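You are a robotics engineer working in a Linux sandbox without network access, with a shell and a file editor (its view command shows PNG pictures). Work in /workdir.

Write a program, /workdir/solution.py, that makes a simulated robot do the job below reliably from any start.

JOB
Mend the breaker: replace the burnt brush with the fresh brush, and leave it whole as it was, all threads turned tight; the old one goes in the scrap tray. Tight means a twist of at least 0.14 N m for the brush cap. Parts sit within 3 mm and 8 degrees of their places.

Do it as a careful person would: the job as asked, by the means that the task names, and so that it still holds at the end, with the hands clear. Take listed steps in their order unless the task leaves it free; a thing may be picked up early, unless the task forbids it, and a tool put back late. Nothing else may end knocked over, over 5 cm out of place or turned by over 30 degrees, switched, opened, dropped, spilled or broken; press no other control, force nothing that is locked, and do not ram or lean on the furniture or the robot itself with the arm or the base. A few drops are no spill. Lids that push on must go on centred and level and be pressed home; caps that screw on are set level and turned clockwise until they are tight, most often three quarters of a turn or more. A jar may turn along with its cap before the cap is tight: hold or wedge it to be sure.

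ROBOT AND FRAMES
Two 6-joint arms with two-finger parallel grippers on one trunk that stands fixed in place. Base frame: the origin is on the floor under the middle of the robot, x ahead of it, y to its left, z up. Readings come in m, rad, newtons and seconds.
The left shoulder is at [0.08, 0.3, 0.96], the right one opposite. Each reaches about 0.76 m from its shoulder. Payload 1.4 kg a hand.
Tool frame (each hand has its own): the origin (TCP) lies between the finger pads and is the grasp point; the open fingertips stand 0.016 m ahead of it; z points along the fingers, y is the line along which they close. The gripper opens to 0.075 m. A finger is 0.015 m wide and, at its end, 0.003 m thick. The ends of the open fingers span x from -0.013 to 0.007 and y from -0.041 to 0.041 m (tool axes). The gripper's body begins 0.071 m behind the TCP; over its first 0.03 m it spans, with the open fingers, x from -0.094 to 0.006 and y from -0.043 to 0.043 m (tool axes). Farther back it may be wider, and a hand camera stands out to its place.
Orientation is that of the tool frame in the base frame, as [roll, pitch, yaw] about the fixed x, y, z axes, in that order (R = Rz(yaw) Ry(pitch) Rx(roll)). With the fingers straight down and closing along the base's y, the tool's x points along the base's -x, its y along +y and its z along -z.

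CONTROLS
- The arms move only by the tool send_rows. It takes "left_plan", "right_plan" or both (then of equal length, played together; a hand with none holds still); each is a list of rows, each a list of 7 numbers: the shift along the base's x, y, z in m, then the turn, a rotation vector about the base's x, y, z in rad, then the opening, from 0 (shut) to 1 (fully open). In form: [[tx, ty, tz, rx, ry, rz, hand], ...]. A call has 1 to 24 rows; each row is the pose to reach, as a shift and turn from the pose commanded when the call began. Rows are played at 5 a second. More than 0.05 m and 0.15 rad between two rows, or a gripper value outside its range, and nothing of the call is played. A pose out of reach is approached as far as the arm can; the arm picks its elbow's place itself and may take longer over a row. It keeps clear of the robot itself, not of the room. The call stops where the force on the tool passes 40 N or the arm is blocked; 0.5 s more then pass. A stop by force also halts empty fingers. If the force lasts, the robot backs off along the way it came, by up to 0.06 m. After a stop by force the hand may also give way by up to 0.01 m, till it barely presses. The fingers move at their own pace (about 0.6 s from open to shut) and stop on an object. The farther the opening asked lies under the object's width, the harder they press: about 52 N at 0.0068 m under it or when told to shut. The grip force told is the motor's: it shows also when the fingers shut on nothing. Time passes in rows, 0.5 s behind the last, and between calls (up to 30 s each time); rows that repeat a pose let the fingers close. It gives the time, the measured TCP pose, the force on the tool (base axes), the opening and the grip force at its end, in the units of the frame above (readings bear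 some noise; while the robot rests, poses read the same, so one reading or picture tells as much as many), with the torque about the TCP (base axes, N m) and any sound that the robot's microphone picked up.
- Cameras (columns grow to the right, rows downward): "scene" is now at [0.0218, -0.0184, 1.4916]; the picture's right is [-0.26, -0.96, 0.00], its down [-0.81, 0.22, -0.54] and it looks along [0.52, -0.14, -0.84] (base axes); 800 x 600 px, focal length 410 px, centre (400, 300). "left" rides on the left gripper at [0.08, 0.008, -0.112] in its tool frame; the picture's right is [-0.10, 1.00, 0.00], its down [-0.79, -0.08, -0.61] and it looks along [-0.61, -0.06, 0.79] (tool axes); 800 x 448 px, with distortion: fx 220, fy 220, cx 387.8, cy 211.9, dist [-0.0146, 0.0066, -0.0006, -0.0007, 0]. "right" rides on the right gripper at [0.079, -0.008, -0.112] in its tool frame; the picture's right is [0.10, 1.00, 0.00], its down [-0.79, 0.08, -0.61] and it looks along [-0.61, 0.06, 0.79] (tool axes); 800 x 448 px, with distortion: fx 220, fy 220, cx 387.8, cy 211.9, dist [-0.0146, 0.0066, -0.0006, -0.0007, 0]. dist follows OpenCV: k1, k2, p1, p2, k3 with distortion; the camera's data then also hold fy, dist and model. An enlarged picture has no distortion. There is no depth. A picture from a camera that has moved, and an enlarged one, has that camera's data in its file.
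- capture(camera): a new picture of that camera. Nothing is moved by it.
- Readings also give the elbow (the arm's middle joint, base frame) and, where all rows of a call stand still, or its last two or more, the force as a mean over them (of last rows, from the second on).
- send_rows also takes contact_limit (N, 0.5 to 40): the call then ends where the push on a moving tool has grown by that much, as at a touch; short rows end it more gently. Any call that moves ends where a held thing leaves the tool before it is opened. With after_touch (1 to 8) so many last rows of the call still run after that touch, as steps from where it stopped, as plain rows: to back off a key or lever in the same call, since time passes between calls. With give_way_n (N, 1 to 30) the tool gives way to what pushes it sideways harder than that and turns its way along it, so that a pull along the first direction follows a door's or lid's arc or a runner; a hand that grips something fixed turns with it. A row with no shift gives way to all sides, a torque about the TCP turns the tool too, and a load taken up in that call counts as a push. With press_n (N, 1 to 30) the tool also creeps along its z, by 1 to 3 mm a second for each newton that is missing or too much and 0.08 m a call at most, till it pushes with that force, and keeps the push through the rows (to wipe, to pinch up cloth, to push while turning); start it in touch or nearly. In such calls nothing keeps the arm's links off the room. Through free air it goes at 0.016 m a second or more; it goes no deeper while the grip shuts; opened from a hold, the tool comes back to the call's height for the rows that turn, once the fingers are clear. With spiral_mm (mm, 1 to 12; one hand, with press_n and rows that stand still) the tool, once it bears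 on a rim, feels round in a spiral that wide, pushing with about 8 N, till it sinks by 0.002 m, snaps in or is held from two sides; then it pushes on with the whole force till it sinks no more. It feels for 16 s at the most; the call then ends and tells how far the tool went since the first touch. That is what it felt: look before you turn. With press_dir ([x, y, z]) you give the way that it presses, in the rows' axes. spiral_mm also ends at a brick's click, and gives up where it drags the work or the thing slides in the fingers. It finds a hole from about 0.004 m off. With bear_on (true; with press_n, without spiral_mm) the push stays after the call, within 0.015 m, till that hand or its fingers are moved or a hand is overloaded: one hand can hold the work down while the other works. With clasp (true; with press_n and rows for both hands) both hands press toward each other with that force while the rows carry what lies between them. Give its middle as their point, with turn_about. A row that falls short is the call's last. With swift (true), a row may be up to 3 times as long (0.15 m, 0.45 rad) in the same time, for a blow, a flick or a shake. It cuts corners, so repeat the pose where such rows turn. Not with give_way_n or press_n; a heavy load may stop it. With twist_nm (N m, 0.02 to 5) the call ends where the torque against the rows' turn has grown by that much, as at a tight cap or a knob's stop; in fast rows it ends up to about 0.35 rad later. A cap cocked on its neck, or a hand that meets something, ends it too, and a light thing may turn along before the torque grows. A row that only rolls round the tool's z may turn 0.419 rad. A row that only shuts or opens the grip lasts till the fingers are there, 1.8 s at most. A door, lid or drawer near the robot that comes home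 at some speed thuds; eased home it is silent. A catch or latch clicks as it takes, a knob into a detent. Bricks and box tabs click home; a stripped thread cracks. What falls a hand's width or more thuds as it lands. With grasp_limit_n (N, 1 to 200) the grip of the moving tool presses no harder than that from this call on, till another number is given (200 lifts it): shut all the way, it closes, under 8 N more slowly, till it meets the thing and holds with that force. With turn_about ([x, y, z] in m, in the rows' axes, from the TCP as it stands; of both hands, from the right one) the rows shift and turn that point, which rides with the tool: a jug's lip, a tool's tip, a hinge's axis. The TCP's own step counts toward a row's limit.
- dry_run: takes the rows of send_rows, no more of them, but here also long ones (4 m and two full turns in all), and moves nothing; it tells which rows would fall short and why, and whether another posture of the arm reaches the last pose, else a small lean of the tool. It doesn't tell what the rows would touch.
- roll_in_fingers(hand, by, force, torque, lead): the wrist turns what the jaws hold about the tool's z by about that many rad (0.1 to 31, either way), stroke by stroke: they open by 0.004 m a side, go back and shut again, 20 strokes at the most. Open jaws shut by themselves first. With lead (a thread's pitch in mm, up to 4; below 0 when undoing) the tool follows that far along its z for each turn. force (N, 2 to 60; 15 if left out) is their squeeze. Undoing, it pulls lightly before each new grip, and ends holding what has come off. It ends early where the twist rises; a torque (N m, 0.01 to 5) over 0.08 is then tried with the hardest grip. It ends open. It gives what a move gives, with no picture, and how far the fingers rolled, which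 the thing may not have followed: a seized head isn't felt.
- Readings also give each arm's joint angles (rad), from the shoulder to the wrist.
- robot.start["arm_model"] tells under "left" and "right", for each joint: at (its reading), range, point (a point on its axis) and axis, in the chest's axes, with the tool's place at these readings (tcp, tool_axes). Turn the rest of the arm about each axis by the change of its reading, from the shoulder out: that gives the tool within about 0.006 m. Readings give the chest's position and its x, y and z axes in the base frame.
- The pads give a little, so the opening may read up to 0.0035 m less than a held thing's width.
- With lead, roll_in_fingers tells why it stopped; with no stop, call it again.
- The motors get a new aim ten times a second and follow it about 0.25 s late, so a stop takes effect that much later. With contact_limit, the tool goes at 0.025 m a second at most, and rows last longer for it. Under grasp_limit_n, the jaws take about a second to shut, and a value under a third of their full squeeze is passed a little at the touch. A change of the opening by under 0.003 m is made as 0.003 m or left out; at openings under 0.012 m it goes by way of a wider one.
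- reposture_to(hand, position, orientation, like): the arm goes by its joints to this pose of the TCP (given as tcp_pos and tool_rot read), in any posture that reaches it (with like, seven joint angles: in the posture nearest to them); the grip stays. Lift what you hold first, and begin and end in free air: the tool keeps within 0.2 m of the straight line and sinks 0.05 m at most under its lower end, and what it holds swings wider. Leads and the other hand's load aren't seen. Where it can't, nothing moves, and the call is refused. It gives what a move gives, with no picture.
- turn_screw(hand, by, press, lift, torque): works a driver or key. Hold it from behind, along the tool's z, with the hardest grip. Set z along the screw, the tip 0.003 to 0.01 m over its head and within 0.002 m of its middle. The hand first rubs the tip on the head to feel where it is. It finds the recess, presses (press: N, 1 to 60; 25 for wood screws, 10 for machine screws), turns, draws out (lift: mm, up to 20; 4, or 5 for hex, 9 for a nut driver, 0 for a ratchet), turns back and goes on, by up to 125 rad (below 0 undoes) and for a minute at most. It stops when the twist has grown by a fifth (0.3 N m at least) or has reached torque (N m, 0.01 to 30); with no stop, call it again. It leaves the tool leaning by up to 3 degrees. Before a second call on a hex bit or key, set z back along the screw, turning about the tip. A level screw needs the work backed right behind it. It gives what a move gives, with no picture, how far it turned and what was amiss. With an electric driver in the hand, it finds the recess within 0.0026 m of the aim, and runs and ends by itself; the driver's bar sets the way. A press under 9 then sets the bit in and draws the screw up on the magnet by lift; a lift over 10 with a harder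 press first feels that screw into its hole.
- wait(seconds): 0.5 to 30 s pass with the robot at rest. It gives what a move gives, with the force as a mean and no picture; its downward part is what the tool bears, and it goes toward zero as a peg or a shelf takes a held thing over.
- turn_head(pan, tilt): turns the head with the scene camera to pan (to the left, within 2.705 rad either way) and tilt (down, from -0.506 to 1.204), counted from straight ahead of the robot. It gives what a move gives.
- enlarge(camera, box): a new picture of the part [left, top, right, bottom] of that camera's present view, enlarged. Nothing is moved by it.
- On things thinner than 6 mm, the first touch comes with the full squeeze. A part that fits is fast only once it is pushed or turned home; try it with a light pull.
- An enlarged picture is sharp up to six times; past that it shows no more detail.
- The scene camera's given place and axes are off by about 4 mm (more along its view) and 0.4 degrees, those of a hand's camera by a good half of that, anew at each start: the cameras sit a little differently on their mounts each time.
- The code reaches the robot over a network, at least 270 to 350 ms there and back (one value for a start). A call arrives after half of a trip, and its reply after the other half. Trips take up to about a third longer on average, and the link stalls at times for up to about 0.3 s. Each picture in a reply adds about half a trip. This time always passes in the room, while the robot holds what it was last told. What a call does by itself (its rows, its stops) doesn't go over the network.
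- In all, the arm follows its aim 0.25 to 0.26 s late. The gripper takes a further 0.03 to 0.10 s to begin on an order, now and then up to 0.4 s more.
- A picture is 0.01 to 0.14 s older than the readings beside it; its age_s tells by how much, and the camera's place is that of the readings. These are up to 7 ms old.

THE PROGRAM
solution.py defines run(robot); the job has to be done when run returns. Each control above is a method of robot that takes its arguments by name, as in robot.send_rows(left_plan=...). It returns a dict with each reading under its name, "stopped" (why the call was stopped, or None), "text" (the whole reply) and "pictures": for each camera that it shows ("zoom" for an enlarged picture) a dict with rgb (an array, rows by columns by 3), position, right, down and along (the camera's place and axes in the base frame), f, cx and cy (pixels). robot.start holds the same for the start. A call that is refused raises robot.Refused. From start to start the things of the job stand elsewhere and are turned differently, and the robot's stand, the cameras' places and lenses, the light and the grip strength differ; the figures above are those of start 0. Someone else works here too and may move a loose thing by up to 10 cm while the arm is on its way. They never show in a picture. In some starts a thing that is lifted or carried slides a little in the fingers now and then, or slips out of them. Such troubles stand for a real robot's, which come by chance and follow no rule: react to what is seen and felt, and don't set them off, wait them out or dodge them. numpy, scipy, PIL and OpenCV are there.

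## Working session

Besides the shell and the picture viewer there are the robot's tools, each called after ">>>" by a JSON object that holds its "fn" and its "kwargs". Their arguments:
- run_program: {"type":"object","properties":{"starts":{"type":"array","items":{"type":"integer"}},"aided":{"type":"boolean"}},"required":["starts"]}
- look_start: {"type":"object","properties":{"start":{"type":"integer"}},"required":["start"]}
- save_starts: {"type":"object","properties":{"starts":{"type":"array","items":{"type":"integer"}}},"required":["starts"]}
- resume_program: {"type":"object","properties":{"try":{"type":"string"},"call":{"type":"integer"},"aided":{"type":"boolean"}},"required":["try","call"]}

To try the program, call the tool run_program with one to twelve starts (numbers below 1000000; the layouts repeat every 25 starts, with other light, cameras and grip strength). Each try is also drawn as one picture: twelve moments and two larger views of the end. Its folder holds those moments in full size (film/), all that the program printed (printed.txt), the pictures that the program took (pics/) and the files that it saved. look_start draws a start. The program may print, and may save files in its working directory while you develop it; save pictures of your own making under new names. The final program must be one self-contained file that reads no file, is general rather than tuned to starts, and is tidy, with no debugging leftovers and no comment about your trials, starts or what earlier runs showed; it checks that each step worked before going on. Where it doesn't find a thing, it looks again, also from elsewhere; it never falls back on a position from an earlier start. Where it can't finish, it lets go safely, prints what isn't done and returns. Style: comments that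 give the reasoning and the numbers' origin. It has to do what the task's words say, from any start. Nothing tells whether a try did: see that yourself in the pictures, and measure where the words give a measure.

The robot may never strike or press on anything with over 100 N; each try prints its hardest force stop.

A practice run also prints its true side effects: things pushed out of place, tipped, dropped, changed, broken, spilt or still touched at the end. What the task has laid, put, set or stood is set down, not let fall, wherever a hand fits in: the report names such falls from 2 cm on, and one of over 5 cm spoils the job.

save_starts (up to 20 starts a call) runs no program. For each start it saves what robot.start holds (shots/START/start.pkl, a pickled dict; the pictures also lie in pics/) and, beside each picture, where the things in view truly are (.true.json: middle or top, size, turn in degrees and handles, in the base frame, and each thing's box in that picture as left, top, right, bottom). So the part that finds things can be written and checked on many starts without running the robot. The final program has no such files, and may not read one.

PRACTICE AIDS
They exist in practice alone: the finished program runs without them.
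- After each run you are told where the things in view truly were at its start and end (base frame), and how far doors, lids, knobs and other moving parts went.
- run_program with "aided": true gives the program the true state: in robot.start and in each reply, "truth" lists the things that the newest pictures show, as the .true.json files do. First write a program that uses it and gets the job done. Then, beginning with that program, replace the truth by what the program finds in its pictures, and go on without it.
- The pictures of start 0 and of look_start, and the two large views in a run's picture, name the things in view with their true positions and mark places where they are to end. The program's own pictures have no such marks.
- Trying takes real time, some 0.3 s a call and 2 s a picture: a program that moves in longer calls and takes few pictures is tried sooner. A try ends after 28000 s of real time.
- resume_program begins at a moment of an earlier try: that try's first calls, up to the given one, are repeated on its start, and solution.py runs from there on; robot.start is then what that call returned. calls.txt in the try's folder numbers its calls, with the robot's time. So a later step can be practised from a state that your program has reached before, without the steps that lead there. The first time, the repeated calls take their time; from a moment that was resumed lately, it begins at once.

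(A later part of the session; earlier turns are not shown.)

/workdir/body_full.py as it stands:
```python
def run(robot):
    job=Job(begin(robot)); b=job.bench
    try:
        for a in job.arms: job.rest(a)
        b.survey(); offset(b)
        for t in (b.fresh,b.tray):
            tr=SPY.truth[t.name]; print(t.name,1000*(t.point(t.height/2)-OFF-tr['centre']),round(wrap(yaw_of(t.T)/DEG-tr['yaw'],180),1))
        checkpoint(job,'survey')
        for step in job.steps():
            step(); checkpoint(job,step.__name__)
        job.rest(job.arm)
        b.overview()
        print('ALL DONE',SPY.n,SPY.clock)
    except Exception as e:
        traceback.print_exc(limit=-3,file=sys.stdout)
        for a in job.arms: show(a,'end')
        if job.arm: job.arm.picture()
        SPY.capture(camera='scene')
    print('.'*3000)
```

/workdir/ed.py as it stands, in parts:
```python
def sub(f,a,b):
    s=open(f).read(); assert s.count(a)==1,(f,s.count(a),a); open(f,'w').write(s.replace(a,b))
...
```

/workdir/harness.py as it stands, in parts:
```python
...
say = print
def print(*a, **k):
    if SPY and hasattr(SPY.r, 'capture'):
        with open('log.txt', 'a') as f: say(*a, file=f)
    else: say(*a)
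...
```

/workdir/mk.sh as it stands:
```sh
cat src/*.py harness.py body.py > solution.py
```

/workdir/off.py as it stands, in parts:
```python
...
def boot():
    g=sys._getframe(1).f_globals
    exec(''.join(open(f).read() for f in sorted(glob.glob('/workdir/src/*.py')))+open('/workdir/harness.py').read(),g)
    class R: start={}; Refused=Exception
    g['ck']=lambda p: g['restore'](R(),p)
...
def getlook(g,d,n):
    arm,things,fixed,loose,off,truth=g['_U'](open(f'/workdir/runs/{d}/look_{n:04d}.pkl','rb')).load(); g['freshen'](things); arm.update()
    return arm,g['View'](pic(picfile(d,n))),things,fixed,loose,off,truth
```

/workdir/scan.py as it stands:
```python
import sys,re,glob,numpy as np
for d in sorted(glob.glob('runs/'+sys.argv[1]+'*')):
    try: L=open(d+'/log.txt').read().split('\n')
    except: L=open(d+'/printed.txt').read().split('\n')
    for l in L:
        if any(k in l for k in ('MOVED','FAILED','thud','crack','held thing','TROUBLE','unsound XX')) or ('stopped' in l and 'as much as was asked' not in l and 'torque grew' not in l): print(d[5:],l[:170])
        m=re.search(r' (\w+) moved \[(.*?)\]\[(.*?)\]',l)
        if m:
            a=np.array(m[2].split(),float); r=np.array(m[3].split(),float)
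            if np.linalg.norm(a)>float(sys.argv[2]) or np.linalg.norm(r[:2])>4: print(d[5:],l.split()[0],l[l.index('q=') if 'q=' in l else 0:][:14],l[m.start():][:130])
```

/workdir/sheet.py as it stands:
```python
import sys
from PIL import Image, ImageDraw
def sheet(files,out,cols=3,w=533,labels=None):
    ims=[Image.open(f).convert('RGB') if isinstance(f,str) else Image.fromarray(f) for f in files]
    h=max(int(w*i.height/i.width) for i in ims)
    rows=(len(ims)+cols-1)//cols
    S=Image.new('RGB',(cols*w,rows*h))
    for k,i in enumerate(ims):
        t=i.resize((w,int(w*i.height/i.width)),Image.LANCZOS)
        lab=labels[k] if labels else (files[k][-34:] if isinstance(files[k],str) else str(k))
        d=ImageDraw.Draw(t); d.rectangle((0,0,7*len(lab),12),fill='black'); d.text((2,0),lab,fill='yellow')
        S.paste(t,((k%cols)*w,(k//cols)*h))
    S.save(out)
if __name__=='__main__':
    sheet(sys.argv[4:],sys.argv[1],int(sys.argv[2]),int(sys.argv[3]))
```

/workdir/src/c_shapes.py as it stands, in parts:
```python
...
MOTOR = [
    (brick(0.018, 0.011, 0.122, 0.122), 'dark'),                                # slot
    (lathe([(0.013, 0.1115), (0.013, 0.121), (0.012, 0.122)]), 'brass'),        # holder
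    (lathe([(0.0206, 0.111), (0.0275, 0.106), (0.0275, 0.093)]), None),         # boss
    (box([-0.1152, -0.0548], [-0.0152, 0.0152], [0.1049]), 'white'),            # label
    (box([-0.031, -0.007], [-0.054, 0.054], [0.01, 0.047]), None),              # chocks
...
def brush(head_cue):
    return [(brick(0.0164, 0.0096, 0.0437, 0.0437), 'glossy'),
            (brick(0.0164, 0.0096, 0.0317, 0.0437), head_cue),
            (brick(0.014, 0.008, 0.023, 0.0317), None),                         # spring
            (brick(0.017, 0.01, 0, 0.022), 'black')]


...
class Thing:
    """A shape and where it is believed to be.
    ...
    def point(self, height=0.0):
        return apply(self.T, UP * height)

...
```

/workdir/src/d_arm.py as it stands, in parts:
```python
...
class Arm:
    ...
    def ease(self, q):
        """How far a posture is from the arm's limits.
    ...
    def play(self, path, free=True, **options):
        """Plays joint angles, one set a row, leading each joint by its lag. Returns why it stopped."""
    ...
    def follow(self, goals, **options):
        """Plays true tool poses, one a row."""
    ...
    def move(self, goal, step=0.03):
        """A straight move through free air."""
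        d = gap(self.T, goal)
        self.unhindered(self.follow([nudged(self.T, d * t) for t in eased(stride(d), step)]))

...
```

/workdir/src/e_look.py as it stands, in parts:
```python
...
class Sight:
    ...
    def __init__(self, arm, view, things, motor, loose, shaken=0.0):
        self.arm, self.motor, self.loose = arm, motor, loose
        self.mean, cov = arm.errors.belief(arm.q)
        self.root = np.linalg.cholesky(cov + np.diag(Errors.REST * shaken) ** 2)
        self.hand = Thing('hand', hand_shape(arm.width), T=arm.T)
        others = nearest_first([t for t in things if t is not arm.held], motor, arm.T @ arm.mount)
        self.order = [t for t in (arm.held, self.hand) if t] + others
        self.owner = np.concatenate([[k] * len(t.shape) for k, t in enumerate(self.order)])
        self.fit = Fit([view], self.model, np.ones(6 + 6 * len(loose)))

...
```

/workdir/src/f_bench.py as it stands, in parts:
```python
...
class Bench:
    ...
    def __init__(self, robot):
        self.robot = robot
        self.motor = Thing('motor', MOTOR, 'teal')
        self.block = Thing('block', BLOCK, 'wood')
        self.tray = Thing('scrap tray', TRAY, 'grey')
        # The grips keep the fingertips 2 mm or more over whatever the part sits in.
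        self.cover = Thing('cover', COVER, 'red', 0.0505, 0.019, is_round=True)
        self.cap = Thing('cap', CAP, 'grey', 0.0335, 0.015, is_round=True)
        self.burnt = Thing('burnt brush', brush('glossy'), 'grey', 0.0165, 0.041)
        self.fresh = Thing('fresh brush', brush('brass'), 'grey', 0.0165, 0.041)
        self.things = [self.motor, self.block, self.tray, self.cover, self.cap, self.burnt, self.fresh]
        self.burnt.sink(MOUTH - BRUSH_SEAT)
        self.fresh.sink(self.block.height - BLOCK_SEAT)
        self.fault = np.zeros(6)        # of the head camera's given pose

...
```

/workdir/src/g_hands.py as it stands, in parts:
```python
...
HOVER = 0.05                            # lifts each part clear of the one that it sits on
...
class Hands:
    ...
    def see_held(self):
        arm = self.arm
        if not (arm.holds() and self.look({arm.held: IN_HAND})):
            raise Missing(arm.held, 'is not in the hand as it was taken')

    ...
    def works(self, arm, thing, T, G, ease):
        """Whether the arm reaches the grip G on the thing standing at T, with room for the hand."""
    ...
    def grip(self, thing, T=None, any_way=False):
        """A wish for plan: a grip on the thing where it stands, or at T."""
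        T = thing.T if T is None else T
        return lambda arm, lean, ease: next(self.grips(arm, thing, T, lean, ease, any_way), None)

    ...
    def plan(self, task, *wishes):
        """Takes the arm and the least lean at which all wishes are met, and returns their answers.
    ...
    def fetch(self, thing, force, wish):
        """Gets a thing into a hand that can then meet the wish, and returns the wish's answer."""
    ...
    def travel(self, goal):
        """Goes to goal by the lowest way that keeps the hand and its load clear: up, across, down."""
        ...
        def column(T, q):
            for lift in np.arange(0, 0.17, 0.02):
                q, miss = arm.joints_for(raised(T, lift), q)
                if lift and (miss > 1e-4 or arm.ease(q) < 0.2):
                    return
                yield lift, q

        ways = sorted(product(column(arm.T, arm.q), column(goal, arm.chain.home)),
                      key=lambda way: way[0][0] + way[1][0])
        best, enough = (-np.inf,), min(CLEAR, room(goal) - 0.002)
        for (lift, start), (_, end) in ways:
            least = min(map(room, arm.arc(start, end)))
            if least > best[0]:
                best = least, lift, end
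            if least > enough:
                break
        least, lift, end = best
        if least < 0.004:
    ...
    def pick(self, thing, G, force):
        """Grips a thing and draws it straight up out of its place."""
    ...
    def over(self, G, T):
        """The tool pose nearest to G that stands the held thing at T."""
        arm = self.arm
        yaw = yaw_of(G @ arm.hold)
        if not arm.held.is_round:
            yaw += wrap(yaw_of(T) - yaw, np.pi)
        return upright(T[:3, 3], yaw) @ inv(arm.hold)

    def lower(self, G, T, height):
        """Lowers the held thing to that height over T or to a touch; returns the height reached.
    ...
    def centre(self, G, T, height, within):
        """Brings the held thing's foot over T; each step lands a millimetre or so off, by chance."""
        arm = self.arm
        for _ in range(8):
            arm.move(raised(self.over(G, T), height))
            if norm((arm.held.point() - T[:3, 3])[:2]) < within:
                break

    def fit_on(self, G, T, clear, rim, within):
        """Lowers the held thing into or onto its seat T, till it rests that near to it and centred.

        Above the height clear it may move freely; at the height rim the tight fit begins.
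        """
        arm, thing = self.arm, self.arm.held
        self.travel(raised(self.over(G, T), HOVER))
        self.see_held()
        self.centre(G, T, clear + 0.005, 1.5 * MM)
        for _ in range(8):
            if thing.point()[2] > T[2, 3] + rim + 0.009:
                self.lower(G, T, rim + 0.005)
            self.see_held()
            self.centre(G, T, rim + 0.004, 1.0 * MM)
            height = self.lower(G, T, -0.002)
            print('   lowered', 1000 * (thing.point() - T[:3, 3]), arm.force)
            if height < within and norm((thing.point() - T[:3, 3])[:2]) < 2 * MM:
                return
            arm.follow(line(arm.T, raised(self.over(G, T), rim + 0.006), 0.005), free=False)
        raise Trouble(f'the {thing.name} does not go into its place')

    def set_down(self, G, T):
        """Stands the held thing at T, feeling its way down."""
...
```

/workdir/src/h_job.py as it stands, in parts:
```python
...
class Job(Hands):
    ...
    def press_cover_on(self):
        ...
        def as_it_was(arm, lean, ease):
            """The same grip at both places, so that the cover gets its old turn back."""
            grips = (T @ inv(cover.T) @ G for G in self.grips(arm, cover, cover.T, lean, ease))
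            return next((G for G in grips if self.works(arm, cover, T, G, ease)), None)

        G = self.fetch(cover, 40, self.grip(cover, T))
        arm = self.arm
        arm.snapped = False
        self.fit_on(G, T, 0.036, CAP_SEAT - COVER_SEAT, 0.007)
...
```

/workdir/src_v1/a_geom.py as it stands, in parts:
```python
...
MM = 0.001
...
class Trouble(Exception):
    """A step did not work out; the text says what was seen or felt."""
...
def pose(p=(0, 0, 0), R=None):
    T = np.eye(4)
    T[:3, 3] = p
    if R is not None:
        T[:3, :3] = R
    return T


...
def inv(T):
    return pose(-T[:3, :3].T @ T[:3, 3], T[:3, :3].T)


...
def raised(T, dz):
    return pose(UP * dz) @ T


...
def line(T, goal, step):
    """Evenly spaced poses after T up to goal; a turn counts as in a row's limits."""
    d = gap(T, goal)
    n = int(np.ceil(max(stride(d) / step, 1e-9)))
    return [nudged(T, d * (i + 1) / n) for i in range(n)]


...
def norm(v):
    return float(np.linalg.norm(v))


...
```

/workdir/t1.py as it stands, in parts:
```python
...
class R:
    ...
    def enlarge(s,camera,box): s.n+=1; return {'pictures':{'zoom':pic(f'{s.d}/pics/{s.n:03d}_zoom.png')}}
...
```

View /workdir/tmp.png

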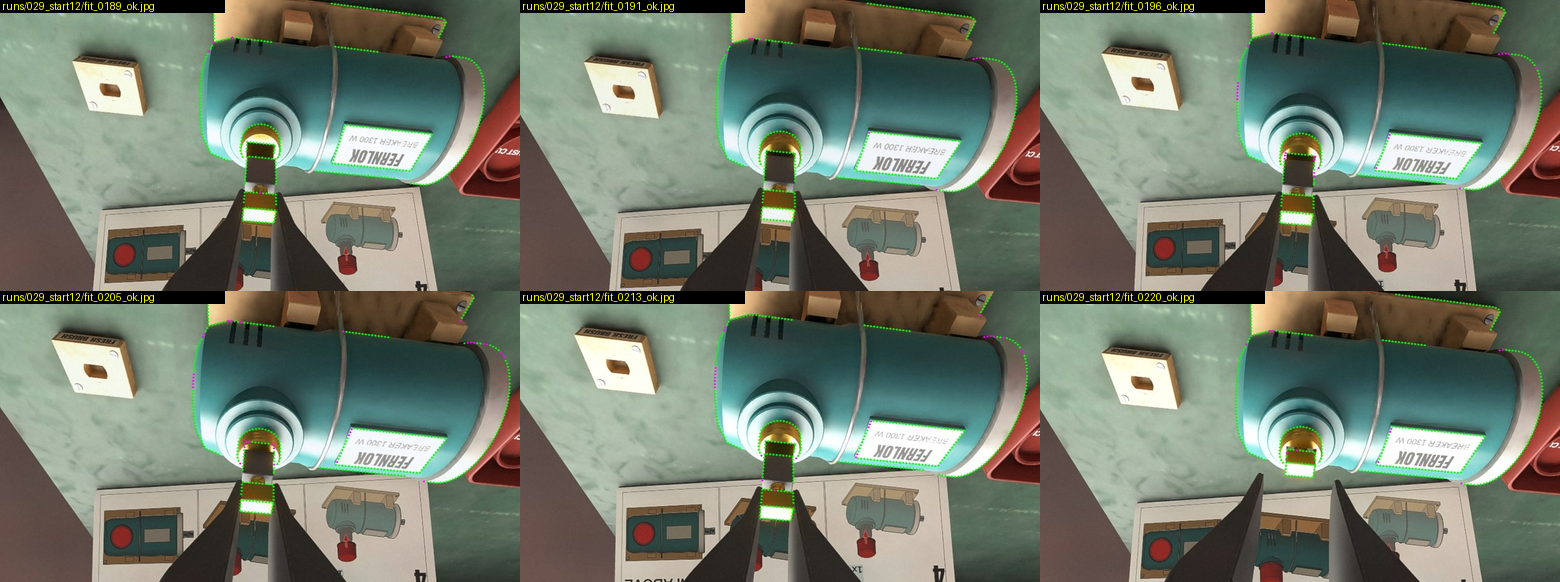

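```bash
cd /workdir && cat ed.py && python - <<'EOF'
from ed import sub
sub('src/e_look.py', """        self.order = [t for t in (arm.held, self.hand) if t] + others
""", """        # A dark part has no outline against the dark slot, so the slot is blanked out behind it.
        held = [Thing('slot', MOTOR[:1], T=motor.T), arm.held] if arm.held else []
        self.order = held + [self.hand] + others
""")
s=open('src/g_hands.py').read()
a=s.index("        arm, thing = self.arm, self.arm.held\n        self.travel(raised(self.over(G, T), HOVER))\n        self.see_held()\n        self.centre")
b=s.index("        raise Trouble(f'the {thing.name} does not go into its place')")
s=s[:a]+'''        arm, thing = self.arm, self.arm.held
        beside = pose(-0.022 * T[:3, 0])        # from there its foot shows against the bright housing
        for _ in range(6):
            self.travel(beside @ raised(self.over(G, T), HOVER))
            self.see_held()
            arm.move(raised(self.over(G, T), HOVER - 0.005))
            self.centre(G, T, clear + 0.005, 1.5 * MM)
            if clear > rim:
                self.lower(G, T, rim + 0.005)
            self.see_held()
            self.centre(G, T, rim + 0.004, 1.0 * MM)
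            height = self.lower(G, T, -0.002)
            print('   lowered', 1000 * (thing.point() - T[:3, 3]), arm.force)
            if height < within and norm((thing.point() - T[:3, 3])[:2]) < 2 * MM:
                return
            arm.follow(line(arm.T, raised(self.over(G, T), HOVER), 0.005), free=False)
'''+s[b:]
open('src/g_hands.py','w').write(s)
sub('src/h_job.py', '''            """The same grip at both places, so that the cover gets its old turn back."""
            grips = (T @ inv(cover.T) @ G for G in self.grips(arm, cover, cover.T, lean, ease))
            return next((G for G in grips if self.works(arm, cover, T, G, ease)), None)

        G = self.fetch(cover, 40, self.grip(cover, T))
        arm = self.arm
''', '''            """A grip that works on the motor too gives the cover its old turn back."""
            return next((G for G in self.grips(arm, cover, cover.T, lean, ease)
                         if ease < 0.5 or self.works(arm, cover, T, T @ inv(cover.T) @ G, ease)), None)

        if not self.load:
            self.pick(cover, self.plan('move the cover', as_it_was)[0], 40)
        G = T @ inv(self.arm.hold)
        if not self.works(self.arm, cover, T, G, 0.3):
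            G = self.fetch(cover, 40, self.grip(cover, T))
        arm = self.arm
''')
EOF
sh mk.sh && python -c "import solution"
```

```text
def sub(f,a,b):
    s=open(f).read(); assert s.count(a)==1,(f,s.count(a),a); open(f,'w').write(s.replace(a,b))
def cut(f,a,b,new):
    s=open(f).read(); i=s.index(a); j=s.index(b,i) if b else len(s); open(f,'w').write(s[:i]+new+s[j:])
```

>>> {"fn": "run_program", "kwargs": {"starts": [101,102,103,104,105,106,107,109,110,111,113,114], "aided": true}}

```text
start 101: the program ran to its end; ended at 659 s after 350 calls; force stops 0; side effects: none; picture: runs/030_start101/film.png
truly, at the start (base frame, m): fresh brush middle [0.485, 0.02, 0.765], turned -81.0 degrees; brush cover middle [0.443, 0.155, 0.866], turned -81.0 degrees; scrap top [0.322, -0.016, 0.744], turned -81.0 degrees; red tray middle [0.326, 0.476, 0.758], turned -81.0 degrees; brush leaflet middle [0.674, 0.255, 0.873], turned -77.0 degrees; scrap tray middle [0.322, -0.016, 0.754], turned -81.0 degrees
truly, at the end (base frame, m): fresh brush middle [0.443, 0.155, 0.854], turned -81.0 degrees; brush cover middle [0.443, 0.155, 0.866], turned -81.0 degrees; burnt brush middle [0.321, -0.017, 0.766], turned -81.0 degrees; scrap top [0.322, -0.016, 0.744], turned -81.0 degrees; red tray middle [0.326, 0.476, 0.758], turned -81.0 degrees; brush leaflet middle [0.674, 0.255, 0.873], turned -77.0 degrees
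ALL DONE 350 657.9

start 102: the program ran to its end; ended at 713 s after 394 calls; force stops 0; side effects: none; picture: runs/030_start102/film.png
truly, at the start (base frame, m): fresh brush middle [0.485, -0.08, 0.765], turned -81.0 degrees; brush cover middle [0.443, 0.055, 0.866], turned -81.0 degrees; scrap top [0.351, -0.075, 0.744], turned -84.0 degrees; red tray middle [0.326, 0.376, 0.758], turned -81.0 degrees; scrap tray middle [0.351, -0.075, 0.754], turned -84.0 degrees; brush leaflet middle [0.664, 0.109, 0.873], turned -80.0 degrees
truly, at the end (base frame, m): fresh brush middle [0.443, 0.055, 0.854], turned -81.0 degrees; brush cover middle [0.443, 0.055, 0.866], turned -79.0 degrees; burnt brush middle [0.351, -0.075, 0.766], turned -81.0 degrees; scrap top [0.351, -0.076, 0.744], turned -84.0 degrees; red tray middle [0.326, 0.376, 0.758], turned -81.0 degrees; scrap tray middle [0.351, -0.076, 0.754], turned -84.0 degrees
ALL DONE 394 712.1
TROUBLE the left arm stopped in row 5 (left hand): the held thing left the tool; the commanded pose is now the measured one

start 103: the program ran to its end; ended at 689 s after 379 calls; force stops 0; side effects: none; picture: runs/030_start103/film.png
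truly, at the start (base frame, m): fresh brush middle [0.485, 0.02, 0.765], turned -81.0 degrees; brush cover middle [0.443, 0.155, 0.866], turned -81.0 degrees; scrap top [0.307, 0.156, 0.744], turned -46.0 degrees; scrap tray middle [0.307, 0.156, 0.754], turned -46.0 degrees; red tray middle [0.326, 0.476, 0.758], turned -81.0 degrees; brush leaflet middle [0.633, 0.28, 0.873], turned -89.0 degrees
truly, at the end (base frame, m): fresh brush middle [0.443, 0.155, 0.854], turned -81.0 degrees; brush cover middle [0.443, 0.155, 0.866], turned -81.0 degrees; burnt brush middle [0.307, 0.156, 0.766], turned -91.0 degrees; scrap top [0.307, 0.156, 0.744], turned -46.0 degrees; red tray middle [0.326, 0.476, 0.758], turned -81.0 degrees; scrap tray middle [0.307, 0.156, 0.754], turned -46.0 degrees; brush leaflet middle [0.633, 0.28, 0.873], turned -89.0 degrees
ALL DONE 379 688.1
TROUBLE the cap is not where it was

start 104: the program ran to its end; ended at 733 s after 378 calls; force stops 0; side effects: none; picture: runs/030_start104/film.png
truly, at the start (base frame, m): fresh brush middle [0.535, -0.03, 0.765], turned -81.0 degrees; brush cover middle [0.493, 0.105, 0.866], turned -81.0 degrees; scrap top [0.405, -0.039, 0.744], turned -52.0 degrees; red tray middle [0.376, 0.426, 0.758], turned -81.0 degrees; scrap tray middle [0.405, -0.039, 0.754], turned -52.0 degrees; brush leaflet middle [0.697, 0.148, 0.873], turned -78.0 degrees
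truly, at the end (base frame, m): fresh brush middle [0.493, 0.105, 0.854], turned -81.0 degrees; brush cover middle [0.493, 0.105, 0.866], turned -81.0 degrees; burnt brush middle [0.404, -0.038, 0.766], turned -81.0 degrees; scrap top [0.405, -0.039, 0.744], turned -52.0 degrees; red tray middle [0.376, 0.426, 0.758], turned -81.0 degrees
ALL DONE 378 732.6
TROUBLE the burnt brush is not between the jaws, which stand at 22 mm

start 105: the program ran to its end; ended at 701 s after 393 calls; force stops 0; side effects: none; picture: runs/030_start105/film.png
truly, at the start (base frame, m): fresh brush middle [0.485, -0.08, 0.765], turned -81.0 degrees; brush cover middle [0.443, 0.055, 0.866], turned -81.0 degrees; scrap top [0.32, -0.104, 0.744], turned -76.0 degrees; red tray middle [0.326, 0.376, 0.758], turned -81.0 degrees; scrap tray middle [0.32, -0.104, 0.754], turned -76.0 degrees; brush leaflet middle [0.644, 0.163, 0.873], turned -79.0 degrees
truly, at the end (base frame, m): fresh brush middle [0.444, 0.055, 0.854], turned -81.0 degrees; brush cover middle [0.443, 0.055, 0.866], turned -81.0 degrees; burnt brush middle [0.319, -0.105, 0.766], turned -92.0 degrees; scrap top [0.32, -0.104, 0.744], turned -76.0 degrees; red tray middle [0.326, 0.376, 0.758], turned -81.0 degrees; scrap tray middle [0.32, -0.104, 0.754], turned -76.0 degrees; brush leaflet middle [0.644, 0.163, 0.873], turned -79.0 degrees
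ALL DONE 393 700.2

start 106: the program ran to its end; ended at 701 s after 375 calls; force stops 0; side effects: none; picture: runs/030_start106/film.png
truly, at the start (base frame, m): fresh brush middle [0.485, -0.13, 0.765], turned -81.0 degrees; brush cover middle [0.443, 0.005, 0.866], turned -81.0 degrees; scrap top [0.324, -0.061, 0.744], turned 76.0 degrees; red tray middle [0.326, 0.326, 0.758], turned -81.0 degrees; scrap tray middle [0.324, -0.061, 0.754], turned 76.0 degrees; brush leaflet middle [0.684, 0.065, 0.873], turned -77.0 degrees
truly, at the end (base frame, m): fresh brush middle [0.444, 0.005, 0.854], turned -80.0 degrees; brush cover middle [0.443, 0.005, 0.866], turned -81.0 degrees; burnt brush middle [0.325, -0.061, 0.766], turned -61.0 degrees; scrap top [0.324, -0.061, 0.744], turned 76.0 degrees; red tray middle [0.326, 0.326, 0.758], turned -81.0 degrees; scrap tray middle [0.324, -0.061, 0.754], turned 76.0 degrees
ALL DONE 375 700.4

start 107: the program ran to its end; ended at 384 s after 211 calls; force stops 0; side effects: br new is still touched; picture: runs/030_start107/film.png
truly, at the start (base frame, m): fresh brush middle [0.485, -0.13, 0.765], turned -81.0 degrees; brush cover middle [0.443, 0.005, 0.866], turned -81.0 degrees; scrap top [0.33, -0.149, 0.744], turned -73.0 degrees; red tray middle [0.326, 0.326, 0.758], turned -81.0 degrees; scrap tray middle [0.33, -0.149, 0.754], turned -73.0 degrees; brush leaflet middle [0.627, 0.129, 0.873], turned -94.0 degrees
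truly, at the end (base frame, m): fresh brush middle [0.444, 0.029, 0.893], turned -81.0 degrees; brush cap middle [0.283, 0.058, 0.755], turned -107.0 degrees; brush cover middle [0.313, -0.019, 0.76], turned -161.0 degrees; burnt brush middle [0.331, -0.15, 0.766], turned -121.0 degrees; scrap top [0.33, -0.149, 0.744], turned -73.0 degrees; brush leaflet middle [0.627, 0.129, 0.873], turned -94.0 degrees; red tray middle [0.326, 0.326, 0.758], turned -81.0 degrees; scrap tray middle [0.33, -0.149, 0.754], turned -73.0 degrees
FAILED fit_fresh_brush 208 Trouble('the right arm is at the end of its reach')
TROUBLE the right arm is at the end of its reach

start 109: the program ran to its end; ended at 628 s after 345 calls; force stops 0; side effects: none; picture: runs/030_start109/film.png
truly, at the start (base frame, m): fresh brush middle [0.485, -0.18, 0.765], turned -81.0 degrees; brush cover middle [0.443, -0.045, 0.866], turned -81.0 degrees; scrap top [0.321, -0.138, 0.744], turned -161.0 degrees; red tray middle [0.326, 0.276, 0.758], turned -81.0 degrees; scrap tray middle [0.321, -0.138, 0.754], turned -161.0 degrees; brush leaflet middle [0.661, 0.087, 0.873], turned -81.0 degrees
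truly, at the end (base frame, m): brush cover middle [0.443, -0.045, 0.866], turned -81.0 degrees; burnt brush middle [0.319, -0.138, 0.766], turned -81.0 degrees; scrap top [0.321, -0.138, 0.744], turned -161.0 degrees; red tray middle [0.326, 0.276, 0.758], turned -81.0 degrees; scrap tray middle [0.321, -0.138, 0.754], turned -161.0 degrees
ALL DONE 345 627.3

start 110: the program ran to its end; ended at 816 s after 446 calls; force stops 0; side effects: none; picture: runs/030_start110/film.png
truly, at the start (base frame, m): fresh brush middle [0.485, -0.08, 0.765], turned -81.0 degrees; brush cover middle [0.443, 0.055, 0.866], turned -81.0 degrees; scrap top [0.291, 0.047, 0.744], turned 129.0 degrees; red tray middle [0.326, 0.376, 0.758], turned -81.0 degrees; scrap tray middle [0.291, 0.047, 0.754], turned 129.0 degrees; brush leaflet middle [0.696, 0.122, 0.873], turned -75.0 degrees
truly, at the end (base frame, m): fresh brush middle [0.443, 0.056, 0.854], turned -81.0 degrees; brush cover middle [0.443, 0.055, 0.866], turned -81.0 degrees; burnt brush middle [0.294, 0.047, 0.766], turned -41.0 degrees; scrap top [0.291, 0.047, 0.744], turned 129.0 degrees; red tray middle [0.326, 0.376, 0.758], turned -81.0 degrees
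ALL DONE 446 815.7
TROUBLE the cap is not where it was

start 111: the program ran to its end; ended at 719 s after 383 calls; force stops 0; side effects: none; picture: runs/030_start111/film.png
truly, at the start (base frame, m): fresh brush middle [0.485, -0.13, 0.765], turned -81.0 degrees; brush cover middle [0.443, 0.005, 0.866], turned -81.0 degrees; scrap top [0.314, -0.073, 0.744], turned 156.0 degrees; red tray middle [0.326, 0.326, 0.758], turned -81.0 degrees; scrap tray middle [0.314, -0.073, 0.754], turned 156.0 degrees; brush leaflet middle [0.682, 0.089, 0.873], turned -67.0 degrees
truly, at the end (base frame, m): fresh brush middle [0.443, 0.005, 0.854], turned -81.0 degrees; brush cover middle [0.443, 0.005, 0.866], turned -81.0 degrees; burnt brush middle [0.316, -0.075, 0.766], turned -51.0 degrees; scrap top [0.314, -0.073, 0.744], turned 156.0 degrees; red tray middle [0.326, 0.326, 0.758], turned -81.0 degrees; scrap tray middle [0.314, -0.073, 0.754], turned 156.0 degrees
ALL DONE 383 718.6

start 113: the program ran to its end; ended at 754 s after 394 calls; force stops 0; side effects: none; picture: runs/030_start113/film.png
truly, at the start (base frame, m): fresh brush middle [0.485, -0.08, 0.765], turned -81.0 degrees; brush cover middle [0.443, 0.055, 0.866], turned -81.0 degrees; scrap top [0.344, -0.073, 0.744], turned 111.0 degrees; red tray middle [0.326, 0.376, 0.758], turned -81.0 degrees; scrap tray middle [0.344, -0.073, 0.754], turned 111.0 degrees; brush leaflet middle [0.678, 0.173, 0.873], turned -77.0 degrees
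truly, at the end (base frame, m): fresh brush middle [0.443, 0.056, 0.854], turned -81.0 degrees; brush cover middle [0.443, 0.055, 0.866], turned -81.0 degrees; burnt brush middle [0.344, -0.075, 0.766], turned -81.0 degrees; scrap top [0.344, -0.073, 0.744], turned 111.0 degrees; red tray middle [0.326, 0.376, 0.758], turned -81.0 degrees; scrap tray middle [0.344, -0.073, 0.754], turned 111.0 degrees
ALL DONE 394 753.5

start 114: the program ran to its end; ended at 673 s after 350 calls; force stops 0; side effects: none; picture: runs/030_start114/film.png
truly, at the start (base frame, m): fresh brush middle [0.485, -0.03, 0.765], turned -81.0 degrees; brush cover middle [0.443, 0.105, 0.866], turned -81.0 degrees; scrap top [0.323, -0.037, 0.744], turned -58.0 degrees; red tray middle [0.326, 0.426, 0.758], turned -81.0 degrees; brush leaflet middle [0.654, 0.149, 0.873], turned -80.0 degrees; scrap tray middle [0.323, -0.037, 0.754], turned -58.0 degrees
truly, at the end (base frame, m): fresh brush middle [0.443, 0.105, 0.854], turned -81.0 degrees; brush cover middle [0.443, 0.105, 0.866], turned -81.0 degrees; burnt brush middle [0.323, -0.04, 0.766], turned -81.0 degrees; scrap top [0.323, -0.037, 0.744], turned -58.0 degrees; red tray middle [0.326, 0.426, 0.758], turned -81.0 degrees
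ALL DONE 350 672.8
```

```bash
cd /workdir && for s in 102 103 104 107 110; do echo "== $s"; grep -B5 -A9 -m1 TROUBLE runs/030_start$s/log.txt | cut -c1-250; done; python scan.py 030 5 | cut -c1-220
```

```text
== 102
   [17] look left q=0.84 try 0/1 d=[-0.7 -0.8 -0. ][ 0.2 -0.3  0.2] motor:244/0.84
   [19] look left q=0.93 try 0/1 d=[-1.1  0.  -1. ][ 0.3 -0.1 -0. ] motor:265/0.93 cover:93/0.96 | cover moved [-0.2  0.   0.5][-0.  0. -0.] vs truth [-0.2  0.   0.5] tilt 0.0/0 yaw -81/-81.0
   [21] look left q=0.91 try 0/1 d=[-0.3  0.   0.1][ 0.1 -0.1  0. ] motor:283/0.91 cover:100/1.00 | cover moved [-0.1 -0.   0.1][-0.  0.  0.] vs truth [-0.3 -0.   0.6] tilt 0.0/0 yaw -81/-81.0
   [25] NOTE ['heard: pop']
   [28] NOTE ['stopped in row 5 (left hand): the held thing left the tool; the commanded pose is now the measured one']
TROUBLE the left arm stopped in row 5 (left hand): the held thing left the tool; the commanded pose is now the measured one
   find scrap tray 0.94 [336.  -76.8 740. ] [0.1 0. ]
   find cover 1.0 [270.2  27.3 740. ] [0.7 0.9]
=== checkpoint take_cover_off at call 38 t=57
   find scrap tray 0.96 [336.1 -76.9 740. ] [ 0.1 -0.1]
   find cover 1.0 [270.3  27.2 740. ] [ 0. -0.]
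plan unscrew the cap left 10 1.0
   [46] look left q=0.98 try 0/1 d=[-0.7  0.5  0.2][ 0.  -0.2  0.1] motor:242/0.99 cap:81/0.98 | cap moved [ 0.2 -0.1  0.1][-0. -0.  0.] vs truth [ 0.2 -0.1  0.1] tilt 0.0/0 yaw -81/-81.0
   [48] look left q=0.96 try 0/1 d=[0.2 0.4 0.1][-0.  -0.1  0.1] motor:252/0.99 cap:91/0.96 | cap moved [ 0.1 -0.1 -0.2][-0.  -0.1  0. ] vs truth [ 0.2 -0.1 -0.1] tilt 0.1/0 yaw -81/-81.0
   [56] look left q=0.88 try 0/1 d=[-0.6 -0.  -0.6][ 0.1 -0.1 -0.1] motor:303/0.88 cap:104/0.98 | cap moved [0.2 0.1 0.1][ 0.1 -0.1 -0. ] vs truth [0.2 0.1 0.3] tilt 0.1/0 yaw -81/-31.0
== 103
   find scrap tray 0.68 [300.8 152.4 740. ] [0. 0.]
   find cover 1.0 [390.4  38.  740. ] [0. 0.]
   find cap 0.93 [301.4  25.8 740. ] [0. 0.]
plan move the cap left 10 1.0
   [205] LOOK FAILED ['motor:61/0.89 cap:78/0.01', 'motor:61/0.89 cap:78/0.01', 'motor:61/0.95 cap:78/0.00', 'motor:61/0.89 cap:50/0.22', 'motor:61/0.92 cap:80/0.00', 'motor:61/0.92 cap:80/0.00', 'motor:61/0.95 cap:79/0.00', 'motor:61/0.92 cap:52/0.2
TROUBLE the cap is not where it was
   find scrap tray 0.68 [300.8 152.4 740. ] [0. 0.]
   find cover 1.0 [390.3  38.  740. ] [-0.  0.]
   find cap 0.0 [301.4  25.8 740. ] [0. 0.]
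   find cap 0.87 [242.3  85.8 740. ] [-59.2  60. ]
plan move the cap left 10 0.6
   [218] look left q=0.96 try 0/1 d=[ 0.2  0.5 -0.3][ 0.1 -0.   0. ] motor:93/0.80 cap:83/0.96 | cap moved [-0.8 -1.   0.1][-0.  -0.1 -0. ] vs truth [-0.3 -1.4  0.1] tilt 0.1/0 yaw 19/-36.0
   [220] look left q=0.91 try 0/1 d=[ 0.1  0.1 -0.1][ 0. -0. -0.] motor:87/0.74 cap:92/0.91 | cap moved [ 0.3 -0.1  0.1][-0. -0. -0.] vs truth [-0.  -1.5  0.1] tilt 0.1/0 yaw 19/-36.0
   [228] look left q=0.77 try 0/4 d=[-0.1  0.1  0.3][-0.  -0.   0.1] motor:301/0.94 cap:106/0.77 | cap moved [-0.3  0.1  1.2][-0.1 -0.8  0.1] vs truth [ 0.6 -0.7 -0.6] tilt 1.0/0 yaw 90/35.0
   [233] look left q=0.89 try 0/1 d=[0.2 0.3 0.2][0. 0. 0.] motor:281/0.93 cap:105/0.89 | cap moved [-0.   0.3  0.6][-0.  -0.2  0. ] vs truth [ 0.3  0.2 -0.6] tilt 0.1/1 yaw 89/34.0
== 104
   find cover 1.0 [359.4  85.7 740. ] [0.1 0. ]
   find cap 1.0 [330.2 175.9 740. ] [0.9 1.1]
plan move the burnt brush left 15 1.0
   [156] look left q=0.92 try 0/1 d=[-0.2  0.3 -0.2][-0. -0. -0.] motor:287/0.92 burnt brush:39/0.92 | burnt brush moved [0.1 0.1 0.3][-0.   0.   0.3] vs truth [0.1 0.1 0.1] tilt 0.0/0 yaw -80/-81.0
   [158] look left q=0.89 try 0/1 d=[0.1 0.2 0.1][-0. -0. -0.] motor:285/0.89 burnt brush:44/0.89 | burnt brush moved [-0.  0. -0.][-0.   0.   0.5] vs truth [0.1 0.1 0.1] tilt 0.0/0 yaw -80/-81.0
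TROUBLE the burnt brush is not between the jaws, which stand at 22 mm
   find scrap tray 0.99 [402.8 -41.  740. ] [ 0.1 -0. ]
   find cover 1.0 [359.4  85.7 740. ] [ 0.1 -0. ]
   find cap 1.0 [330.3 175.8 740. ] [ 0.1 -0. ]
plan move the burnt brush left 15 1.0
   [173] look left q=0.92 try 0/1 d=[ 0.1  0.1 -0.1][-0. -0. -0.] motor:293/0.93 burnt brush:38/0.92 | burnt brush moved [0.  0.  0.1][-0.   0.  -0.2] vs truth [0.1 0.1 0.2] tilt 0.1/0 yaw -80/-81.0
   [175] look left q=0.90 try 0/1 d=[-0.1  0.3  0.2][-0.  0. -0.] motor:287/0.90 burnt brush:44/0.91 | burnt brush moved [-0.  -0.  -0.1][0.  0.  0.1] vs truth [0.1 0.1 0. ] tilt 0.1/0 yaw -80/-81.0
   [182] look left q=0.98 try 0/1 d=[ 0.4  0.8 -1.2][ 0.2 -0.   0.1] motor:218/0.93 scrap tray:105/0.98 | scrap tray moved [-0.6 -0.5  0.3][ 0.1 -0.1  0. ] vs truth [-0.1 -1.2  0.3] tilt 0.1/0 yaw 129/-52.0
   [183] look left q=0.86 try 0/1 d=[-0.  -0.1  0.2][-0.  0.  0.] motor:217/0.93 burnt brush:76/0.86 | burnt brush moved [ 0.3  0.2 -0.1][ 0.1 -0.2 -0.1] vs truth [ 0.2 -1.1  1.1] tilt 0.4/1 yaw -81/-82.0
=== checkpoint scrap_burnt_brush at call 187 t=356
== 107
plan move the fresh brush right 15 1.0
   [197] look right q=1.00 try 0/1 d=[-14.8  14.1   4.4][ 2.6 -3.6  2. ] motor:113/1.00
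   [198] look right q=0.95 try 0/1 d=[-2.1 -0.  -0.3][ 0.  -0.8 -0.1] motor:255/0.95
   [200] look right q=0.98 try 0/1 d=[-3.5 -3.2  0.1][-0.2 -0.4  0. ] motor:230/0.99 fresh brush:52/0.98 block:78/1.00 | fresh brush moved [ 0.9 -0.4  0. ][-0.   0.   0.1] vs truth [ 0.7 -0.1 -0.1] tilt 0.0/0 yaw 100/-81.0 | block moved [ 1.2 -0.2 -0
   [202] look right q=0.92 try 0/1 d=[-0.2  0.2  0. ][-0. -0.  0.] motor:189/0.96 fresh brush:60/0.92 block:85/1.00 | fresh brush moved [-0.2  0.1  0. ][-0.   0.   0.2] vs truth [ 0.5  0.  -0.1] tilt 0.1/0 yaw 100/-81.0 | block moved [ 0.1  0.  -0. ]
TROUBLE the right arm is at the end of its reach
Traceback (most recent call last):
  File "solution.py", line 1543, in attempt
    return step()
  File "solution.py", line 1450, in fit_fresh_brush
    self.fit_on(self.fetch(fresh, FIRM, self.grip(fresh, T)), T, depth, depth, 0.005)
    ~~~~~~~~~~~^^^^^^^^^^^^^^^^^^^^^^^^^^^^^^^^^^^^^^^^^^^^^^^^^^^^^^^^^^^^^^^^^^^^^^
  File "solution.py", line 1289, in fit_on
    self.travel(beside @ raised(self.over(G, T), HOVER))
    ~~~~~~~~~~~^^^^^^^^^^^^^^^^^^^^^^^^^^^^^^^^^^^^^^^^^
== 110
   find scrap tray 0.87 [288.   47.7 740. ] [ 0. -0.]
   find cover 1.0 [389.6 -65.8 740. ] [ 0.1 -0. ]
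   find cap 0.88 [300.3 -79.2 740. ] [ 0.1 -0. ]
plan move the cap left 10 1.0
   [248] LOOK FAILED ['motor:60/0.87 cap:80/0.01', 'motor:60/0.87 cap:80/0.04', 'motor:58/0.95 cap:80/0.04', 'motor:60/0.87 cap:49/0.35', 'motor:60/0.93 cap:79/0.00', 'motor:60/0.93 cap:79/0.05', 'motor:58/0.95 cap:79/0.05', 'motor:60/0.93 cap:50/0.3
TROUBLE the cap is not where it was
   find scrap tray 0.9 [288.   47.7 740. ] [0. 0.]
   find cover 1.0 [389.6 -65.8 740. ] [-0.  0.]
   find cap 0.0 [302.3 -79.1 740. ] [2.  0.1]
   find cap 0.87 [237.9 -91.8 740. ] [-62.4 -12.6]
plan move the cap right 25 0.6
   [264] look right q=0.91 try 0/1 d=[ 1.2 -2.9 -0.5][-0.2 -0.1 -0.1] motor:112/0.87 cap:87/0.91 | cap moved [-1.4 -0.7  0.1][0.1 0.  0. ] vs truth [-1.3 -0.2  0.1] tilt 0.1/0 yaw 29/-3.0
   [268] look right q=0.90 try 0/1 d=[ 0.   0.1 -0.2][ 0.  -0.1 -0. ] motor:111/0.81 cap:93/0.90 | cap moved [ 0.1 -0.1  0.1][ 0.  0. -0.] vs truth [-1.2 -0.3  0.1] tilt 0.1/0 yaw 29/-3.0
   [277] look right q=0.89 try 0/1 d=[ 0.9 -0.4  0.4][ 0.1 -0.2 -0. ] motor:262/0.90 cap:101/0.89 | cap moved [1.4 0.4 1.5][ 0.5 -0.7 -0. ] vs truth [ 1.1  1.2 -0.2] tilt 0.6/0 yaw -16/-48.0
   [281] look right q=0.85 try 0/1 d=[0.3 0.3 0.4][ 0.1 -0.1  0. ] motor:275/0.88 cap:96/0.85 | cap moved [0.2 0.3 0.5][ 0.1 -0.1  0. ] vs truth [ 1.   0.3 -0.3] tilt 0.5/0 yaw -16/-48.0
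030_start102    [28] NOTE ['stopped in row 5 (left hand): the held thing left the tool; the commanded pose is now the measured one']
030_start102 TROUBLE the left arm stopped in row 5 (left hand): the held thing left the tool; the commanded pose is now the measured one
030_start103    [205] LOOK FAILED ['motor:61/0.89 cap:78/0.01', 'motor:61/0.89 cap:78/0.01', 'motor:61/0.95 cap:78/0.00', 'motor:61/0.89 cap:50/0.22', 'motor:61/0.92 cap:80/0.00', 'mo
030_start103 TROUBLE the cap is not where it was
030_start104 TROUBLE the burnt brush is not between the jaws, which stand at 22 mm
030_start107 TROUBLE the right arm is at the end of its reach
030_start110    [248] LOOK FAILED ['motor:60/0.87 cap:80/0.01', 'motor:60/0.87 cap:80/0.04', 'motor:58/0.95 cap:80/0.04', 'motor:60/0.87 cap:49/0.35', 'motor:60/0.93 cap:79/0.00', 'mo
030_start110 TROUBLE the cap is not where it was
```

```bash
cd /workdir && sed -n '24,36p' runs/030_start102/calls.txt | cut -c1-330; echo; sed -n '157,166p' runs/030_start104/calls.txt | cut -c1-330; echo; sed -n '203,212p' runs/030_start107/calls.txt | cut -c1-300; tail -22 runs/030_start107/log.txt | cut -c1-220; ls runs/030_start102 | grep -v fit_ | grep -v look_; ls runs/030_start102/film
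```

```text
24 32.5 s send_rows
25 35.4 s send_rows
26 37.2 s send_rows
27 42.5 s send_rows
28 44.5 s send_rows
29 45.5 s send_rows
30 46.7 s send_rows
31 49.1 s send_rows
32 54.8 s send_rows
33 55.9 s send_rows
34 57.3 s turn_head
35 57.6 s capture
36 58.1 s enlarge

157 305.0 s send_rows
158 305.5 s enlarge
159 307.2 s send_rows
160 308.5 s send_rows
161 309.6 s send_rows
162 310.7 s send_rows
163 312.4 s send_rows
164 314.9 s send_rows
165 320.5 s send_rows
166 321.9 s turn_head

203 371.8 s send_rows
204 373.0 s send_rows
205 374.1 s send_rows
206 376.9 s send_rows
207 379.1 s send_rows
208 381.9 s send_rows
209 382.3 s capture
210 382.8 s capture
211 383.3 s capture
  File "solution.py", line 652, in follow
    raise Trouble(f'the {self.side} arm is at the end of its reach')
<run_path>.Trouble: the right arm is at the end of its reach

During handling of the above exception, another exception occurred:

Traceback (most recent call last):
  File "solution.py", line 1662, in run
    job.attempt(step); checkpoint(job,step.__name__)
    ~~~~~~~~~~~^^^^^^
  File "solution.py", line 1547, in attempt
    self.back_off()
    ~~~~~~~~~~~~~^^
  File "solution.py", line 1327, in back_off
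    arm.follow([arm.T], free=False)
    ~~~~~~~~~~^^^^^^^^^^^^^^^^^^^^^
  File "solution.py", line 652, in follow
    raise Trouble(f'the {self.side} arm is at the end of its reach')
<run_path>.Trouble: the right arm is at the end of its reach

[208] end t=382 left p=[320.3 427.3 993.1] head 9.6 lean 15.3 F=[1.8 0.6 0.7] T=[-1.  1.  0.] w=36.9 lag=[-0.3 -0.4  0.7  0.2 -0.2 -0.3]
[208] end t=382 right p=[429.7  27.4 922.3] head 9.4 lean 16.7 F=[ 0.3 -0.1 -0.2] T=[1. 5. 3.] w=15.9 lag=[ 0.3  0.5 -1.1  0.4  0.3  0.5]
calls.txt
ck_press_cover_on.pkl
ck_scrap_burnt_brush.pkl
ck_screw_cap_on.pkl
ck_take_cover_off.pkl
ck_unscrew_cap.pkl
film
film.png
log.txt
pics
printed.txt
solution.py
00_0s.png
01_31s.png
02_55s.png
03_88s.png
04_139s.png
05_196s.png
06_252s.png
07_339s.png
08_447s.png
09_589s.png
10_646s.png
11_713s.png
```

View /workdir/runs/030_start102/film.png

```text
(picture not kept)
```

```bash
cd /workdir && cp body.py body_full.py && cat > body.py <<'EOF'
def run(robot):
    say(robot.start['text'][:900])
    r=robot.enlarge(camera='left',box=[290,200,490,312])
    cv2.imwrite('z.png',r['pictures']['zoom']['rgb'][...,::-1])
EOF
sh mk.sh; python - <<'EOF'
import pickle,sys
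sys.path.insert(0,'/workdir')
EOF
cat off.py | head -40
```

```text
# offline access to checkpoints
from dev import *
import io
def boot():
    g=sys._getframe(1).f_globals
    exec(''.join(open(f).read() for f in sorted(glob.glob('/workdir/src/*.py')))+open('/workdir/harness.py').read(),g)
    class R: start={}; Refused=Exception
    g['ck']=lambda p: g['restore'](R(),p)
def looks(d): return [int(f[-8:-4]) for f in sorted(glob.glob(f'/workdir/runs/{d}/look_*.pkl'))]
def getlook(g,d,n):
    arm,things,fixed,loose,off,truth=g['_U'](open(f'/workdir/runs/{d}/look_{n:04d}.pkl','rb')).load(); g['freshen'](things); arm.update()
    return arm,g['View'](pic(picfile(d,n))),things,fixed,loose,off,truth
```

>>> {"fn": "resume_program", "kwargs": {"try": "030_start104", "call": 161, "aided": true}}

```text
start 104: the program ran to its end; ended at 310 s after 1 calls; force stops 0; side effects: br worn is still touched; picture: runs/031_start104/film.png
truly, at the start (base frame, m): fresh brush middle [0.535, -0.03, 0.765], turned -81.0 degrees; brush cover middle [0.493, 0.105, 0.866], turned -81.0 degrees; scrap top [0.405, -0.039, 0.744], turned -52.0 degrees; red tray middle [0.376, 0.426, 0.758], turned -81.0 degrees; scrap tray middle [0.405, -0.039, 0.754], turned -52.0 degrees; brush leaflet middle [0.697, 0.148, 0.873], turned -78.0 degrees
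truly, at the end (base frame, m): fresh brush middle [0.535, -0.03, 0.765], turned -81.0 degrees; brush cap middle [0.333, 0.178, 0.755], turned -29.0 degrees; brush cover middle [0.362, 0.088, 0.76], turned -81.0 degrees; burnt brush middle [0.493, 0.105, 0.854], turned -81.0 degrees; scrap top [0.405, -0.039, 0.744], turned -52.0 degrees; brush leaflet middle [0.697, 0.148, 0.873], turned -78.0 degrees; scrap tray middle [0.405, -0.039, 0.754], turned -52.0 degrees; red tray middle [0.376, 0.426, 0.758], turned -81.0 degrees
clock: 309.6
left_tcp_pos: [0.4911, 0.1061, 0.878]
left_tool_rot: [3.126, 0.253, -2.949]
left_wrist_force: [0.1, -0.4, 5.1]
left_mean force: [-0.01, -0.35, 3.81]
left_wrist_torque: [0.08, 0.01, 0.0]
left_gripper_width: 0.0221
left_finger_force: 52.8
left_joint angles: [0.426, 0.799, 0.0, 1.098, 1.045, 1.728, 0.604]
left_elbow: [0.25, 0.2142, 1.1442]
right_tcp_pos: [0.3168, -0.4291, 0.9895]
right_tool_rot: [3.135, 0.255, 2.965]
right_wrist_force: [0.5, -0.1, 0.4]
right_mean force: [0.15, 0.01, 0.19]
right_wrist_torque: [0.01, -0.02, -0.02]
right_gripper_width: 0.0751
right_finger_force: 0.1
right_joint angles: [-0.469, -0.005, 0.0, 1.778, 1.126, 1.491, -0.284]
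right_elbow: [0.0769, -0.3081, 1.224]
left joints allow a turn about the tool's z of: [2.793, -1.396]
chest position: [0.0, 0.0, 0.96]
chest axes: [[1.0, 0.0, 0.0001], [0.0, 1.0, 0.0], [-0.0001, 0.0, 1.0]]
head pan, tilt: [0.099, 1.
```

```bash
cd /workdir && python sheet.py tmp.png 2 760 runs/031_start104/z.png runs/030_start104/fit_0158_ok.jpg; cat > /tmp/q.py <<'EOF'
import sys; sys.path.insert(0,'/workdir')
from off import *
boot()
arm,view,things,fixed,loose,off,truth=getlook(globals(),'030_start104',158)
print(arm.T[:3,3]*1000, arm.read[:3,3]*1000, off*1000, things[5].T[:3,3]*1000)
EOF
python /tmp/q.py
```

```text
[489.  102.3 900.6] [491.8 104.4 899. ] [-2.7 -1.3 -0. ] [490.4 103.8 832.3]
```

View /workdir/tmp.png

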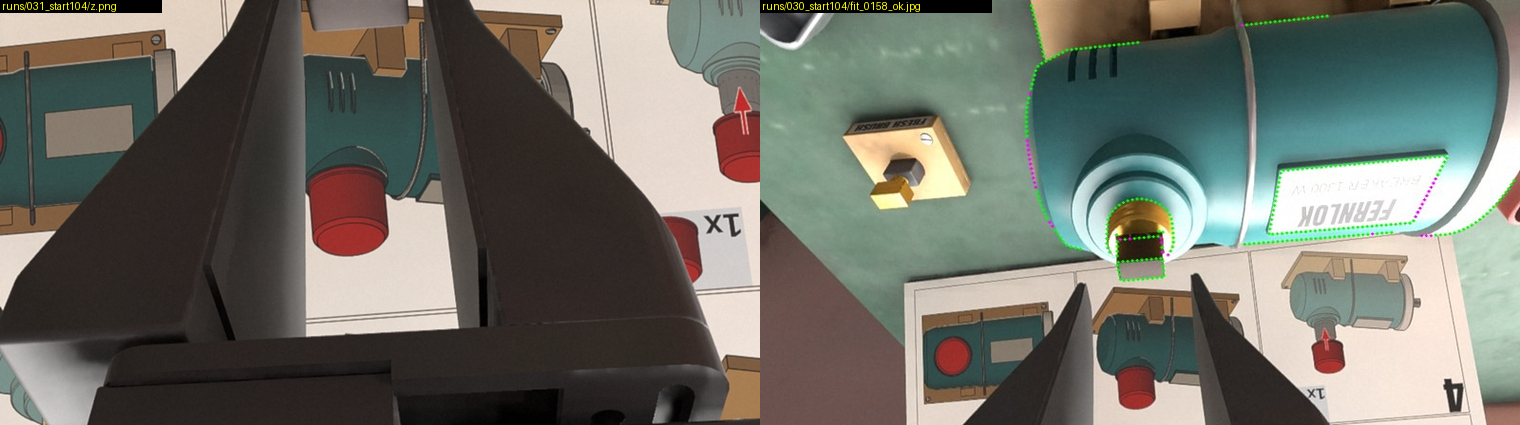

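```bash
cd /workdir && cp body_full.py body.py && python - <<'EOF'
from ed import sub
sub('src/f_bench.py', "brush('glossy'), 'grey', 0.0165, 0.041)", "brush('glossy'), 'grey', 0.0165, 0.042)")
sub('src/f_bench.py', "brush('brass'), 'grey', 0.0165, 0.041)", "brush('brass'), 'grey', 0.0165, 0.042)")
sub('src/g_hands.py', """        beside = pose(-0.022 * T[:3, 0])        # from there its foot shows against the bright housing
""", """        # A little toward the shoulder its foot shows against the bright housing.
        beside = pose(0.022 * T[:3, 0] * np.sign(T[:3, 0] @ (arm.chain.points[0] - T[:3, 3])))
""")
sub('src/g_hands.py', """        arm.follow([arm.T], free=False)
        if arm.held and not""", """        arm.play([arm.q], free=False)
        if arm.held and not""")
sub('src/g_hands.py', """                if lift and (miss > 1e-4 or arm.ease(q) < 0.2):
                    return
""", """                if miss > 2 * MM or lift and arm.ease(q) < 0.2:
                    return
""")
sub('src/g_hands.py', "        best, enough = (-np.inf,), min", "        best, enough = (-np.inf, 0, None), min")
EOF
sh mk.sh && python -c "import solution"
```

```text
(no output)
```

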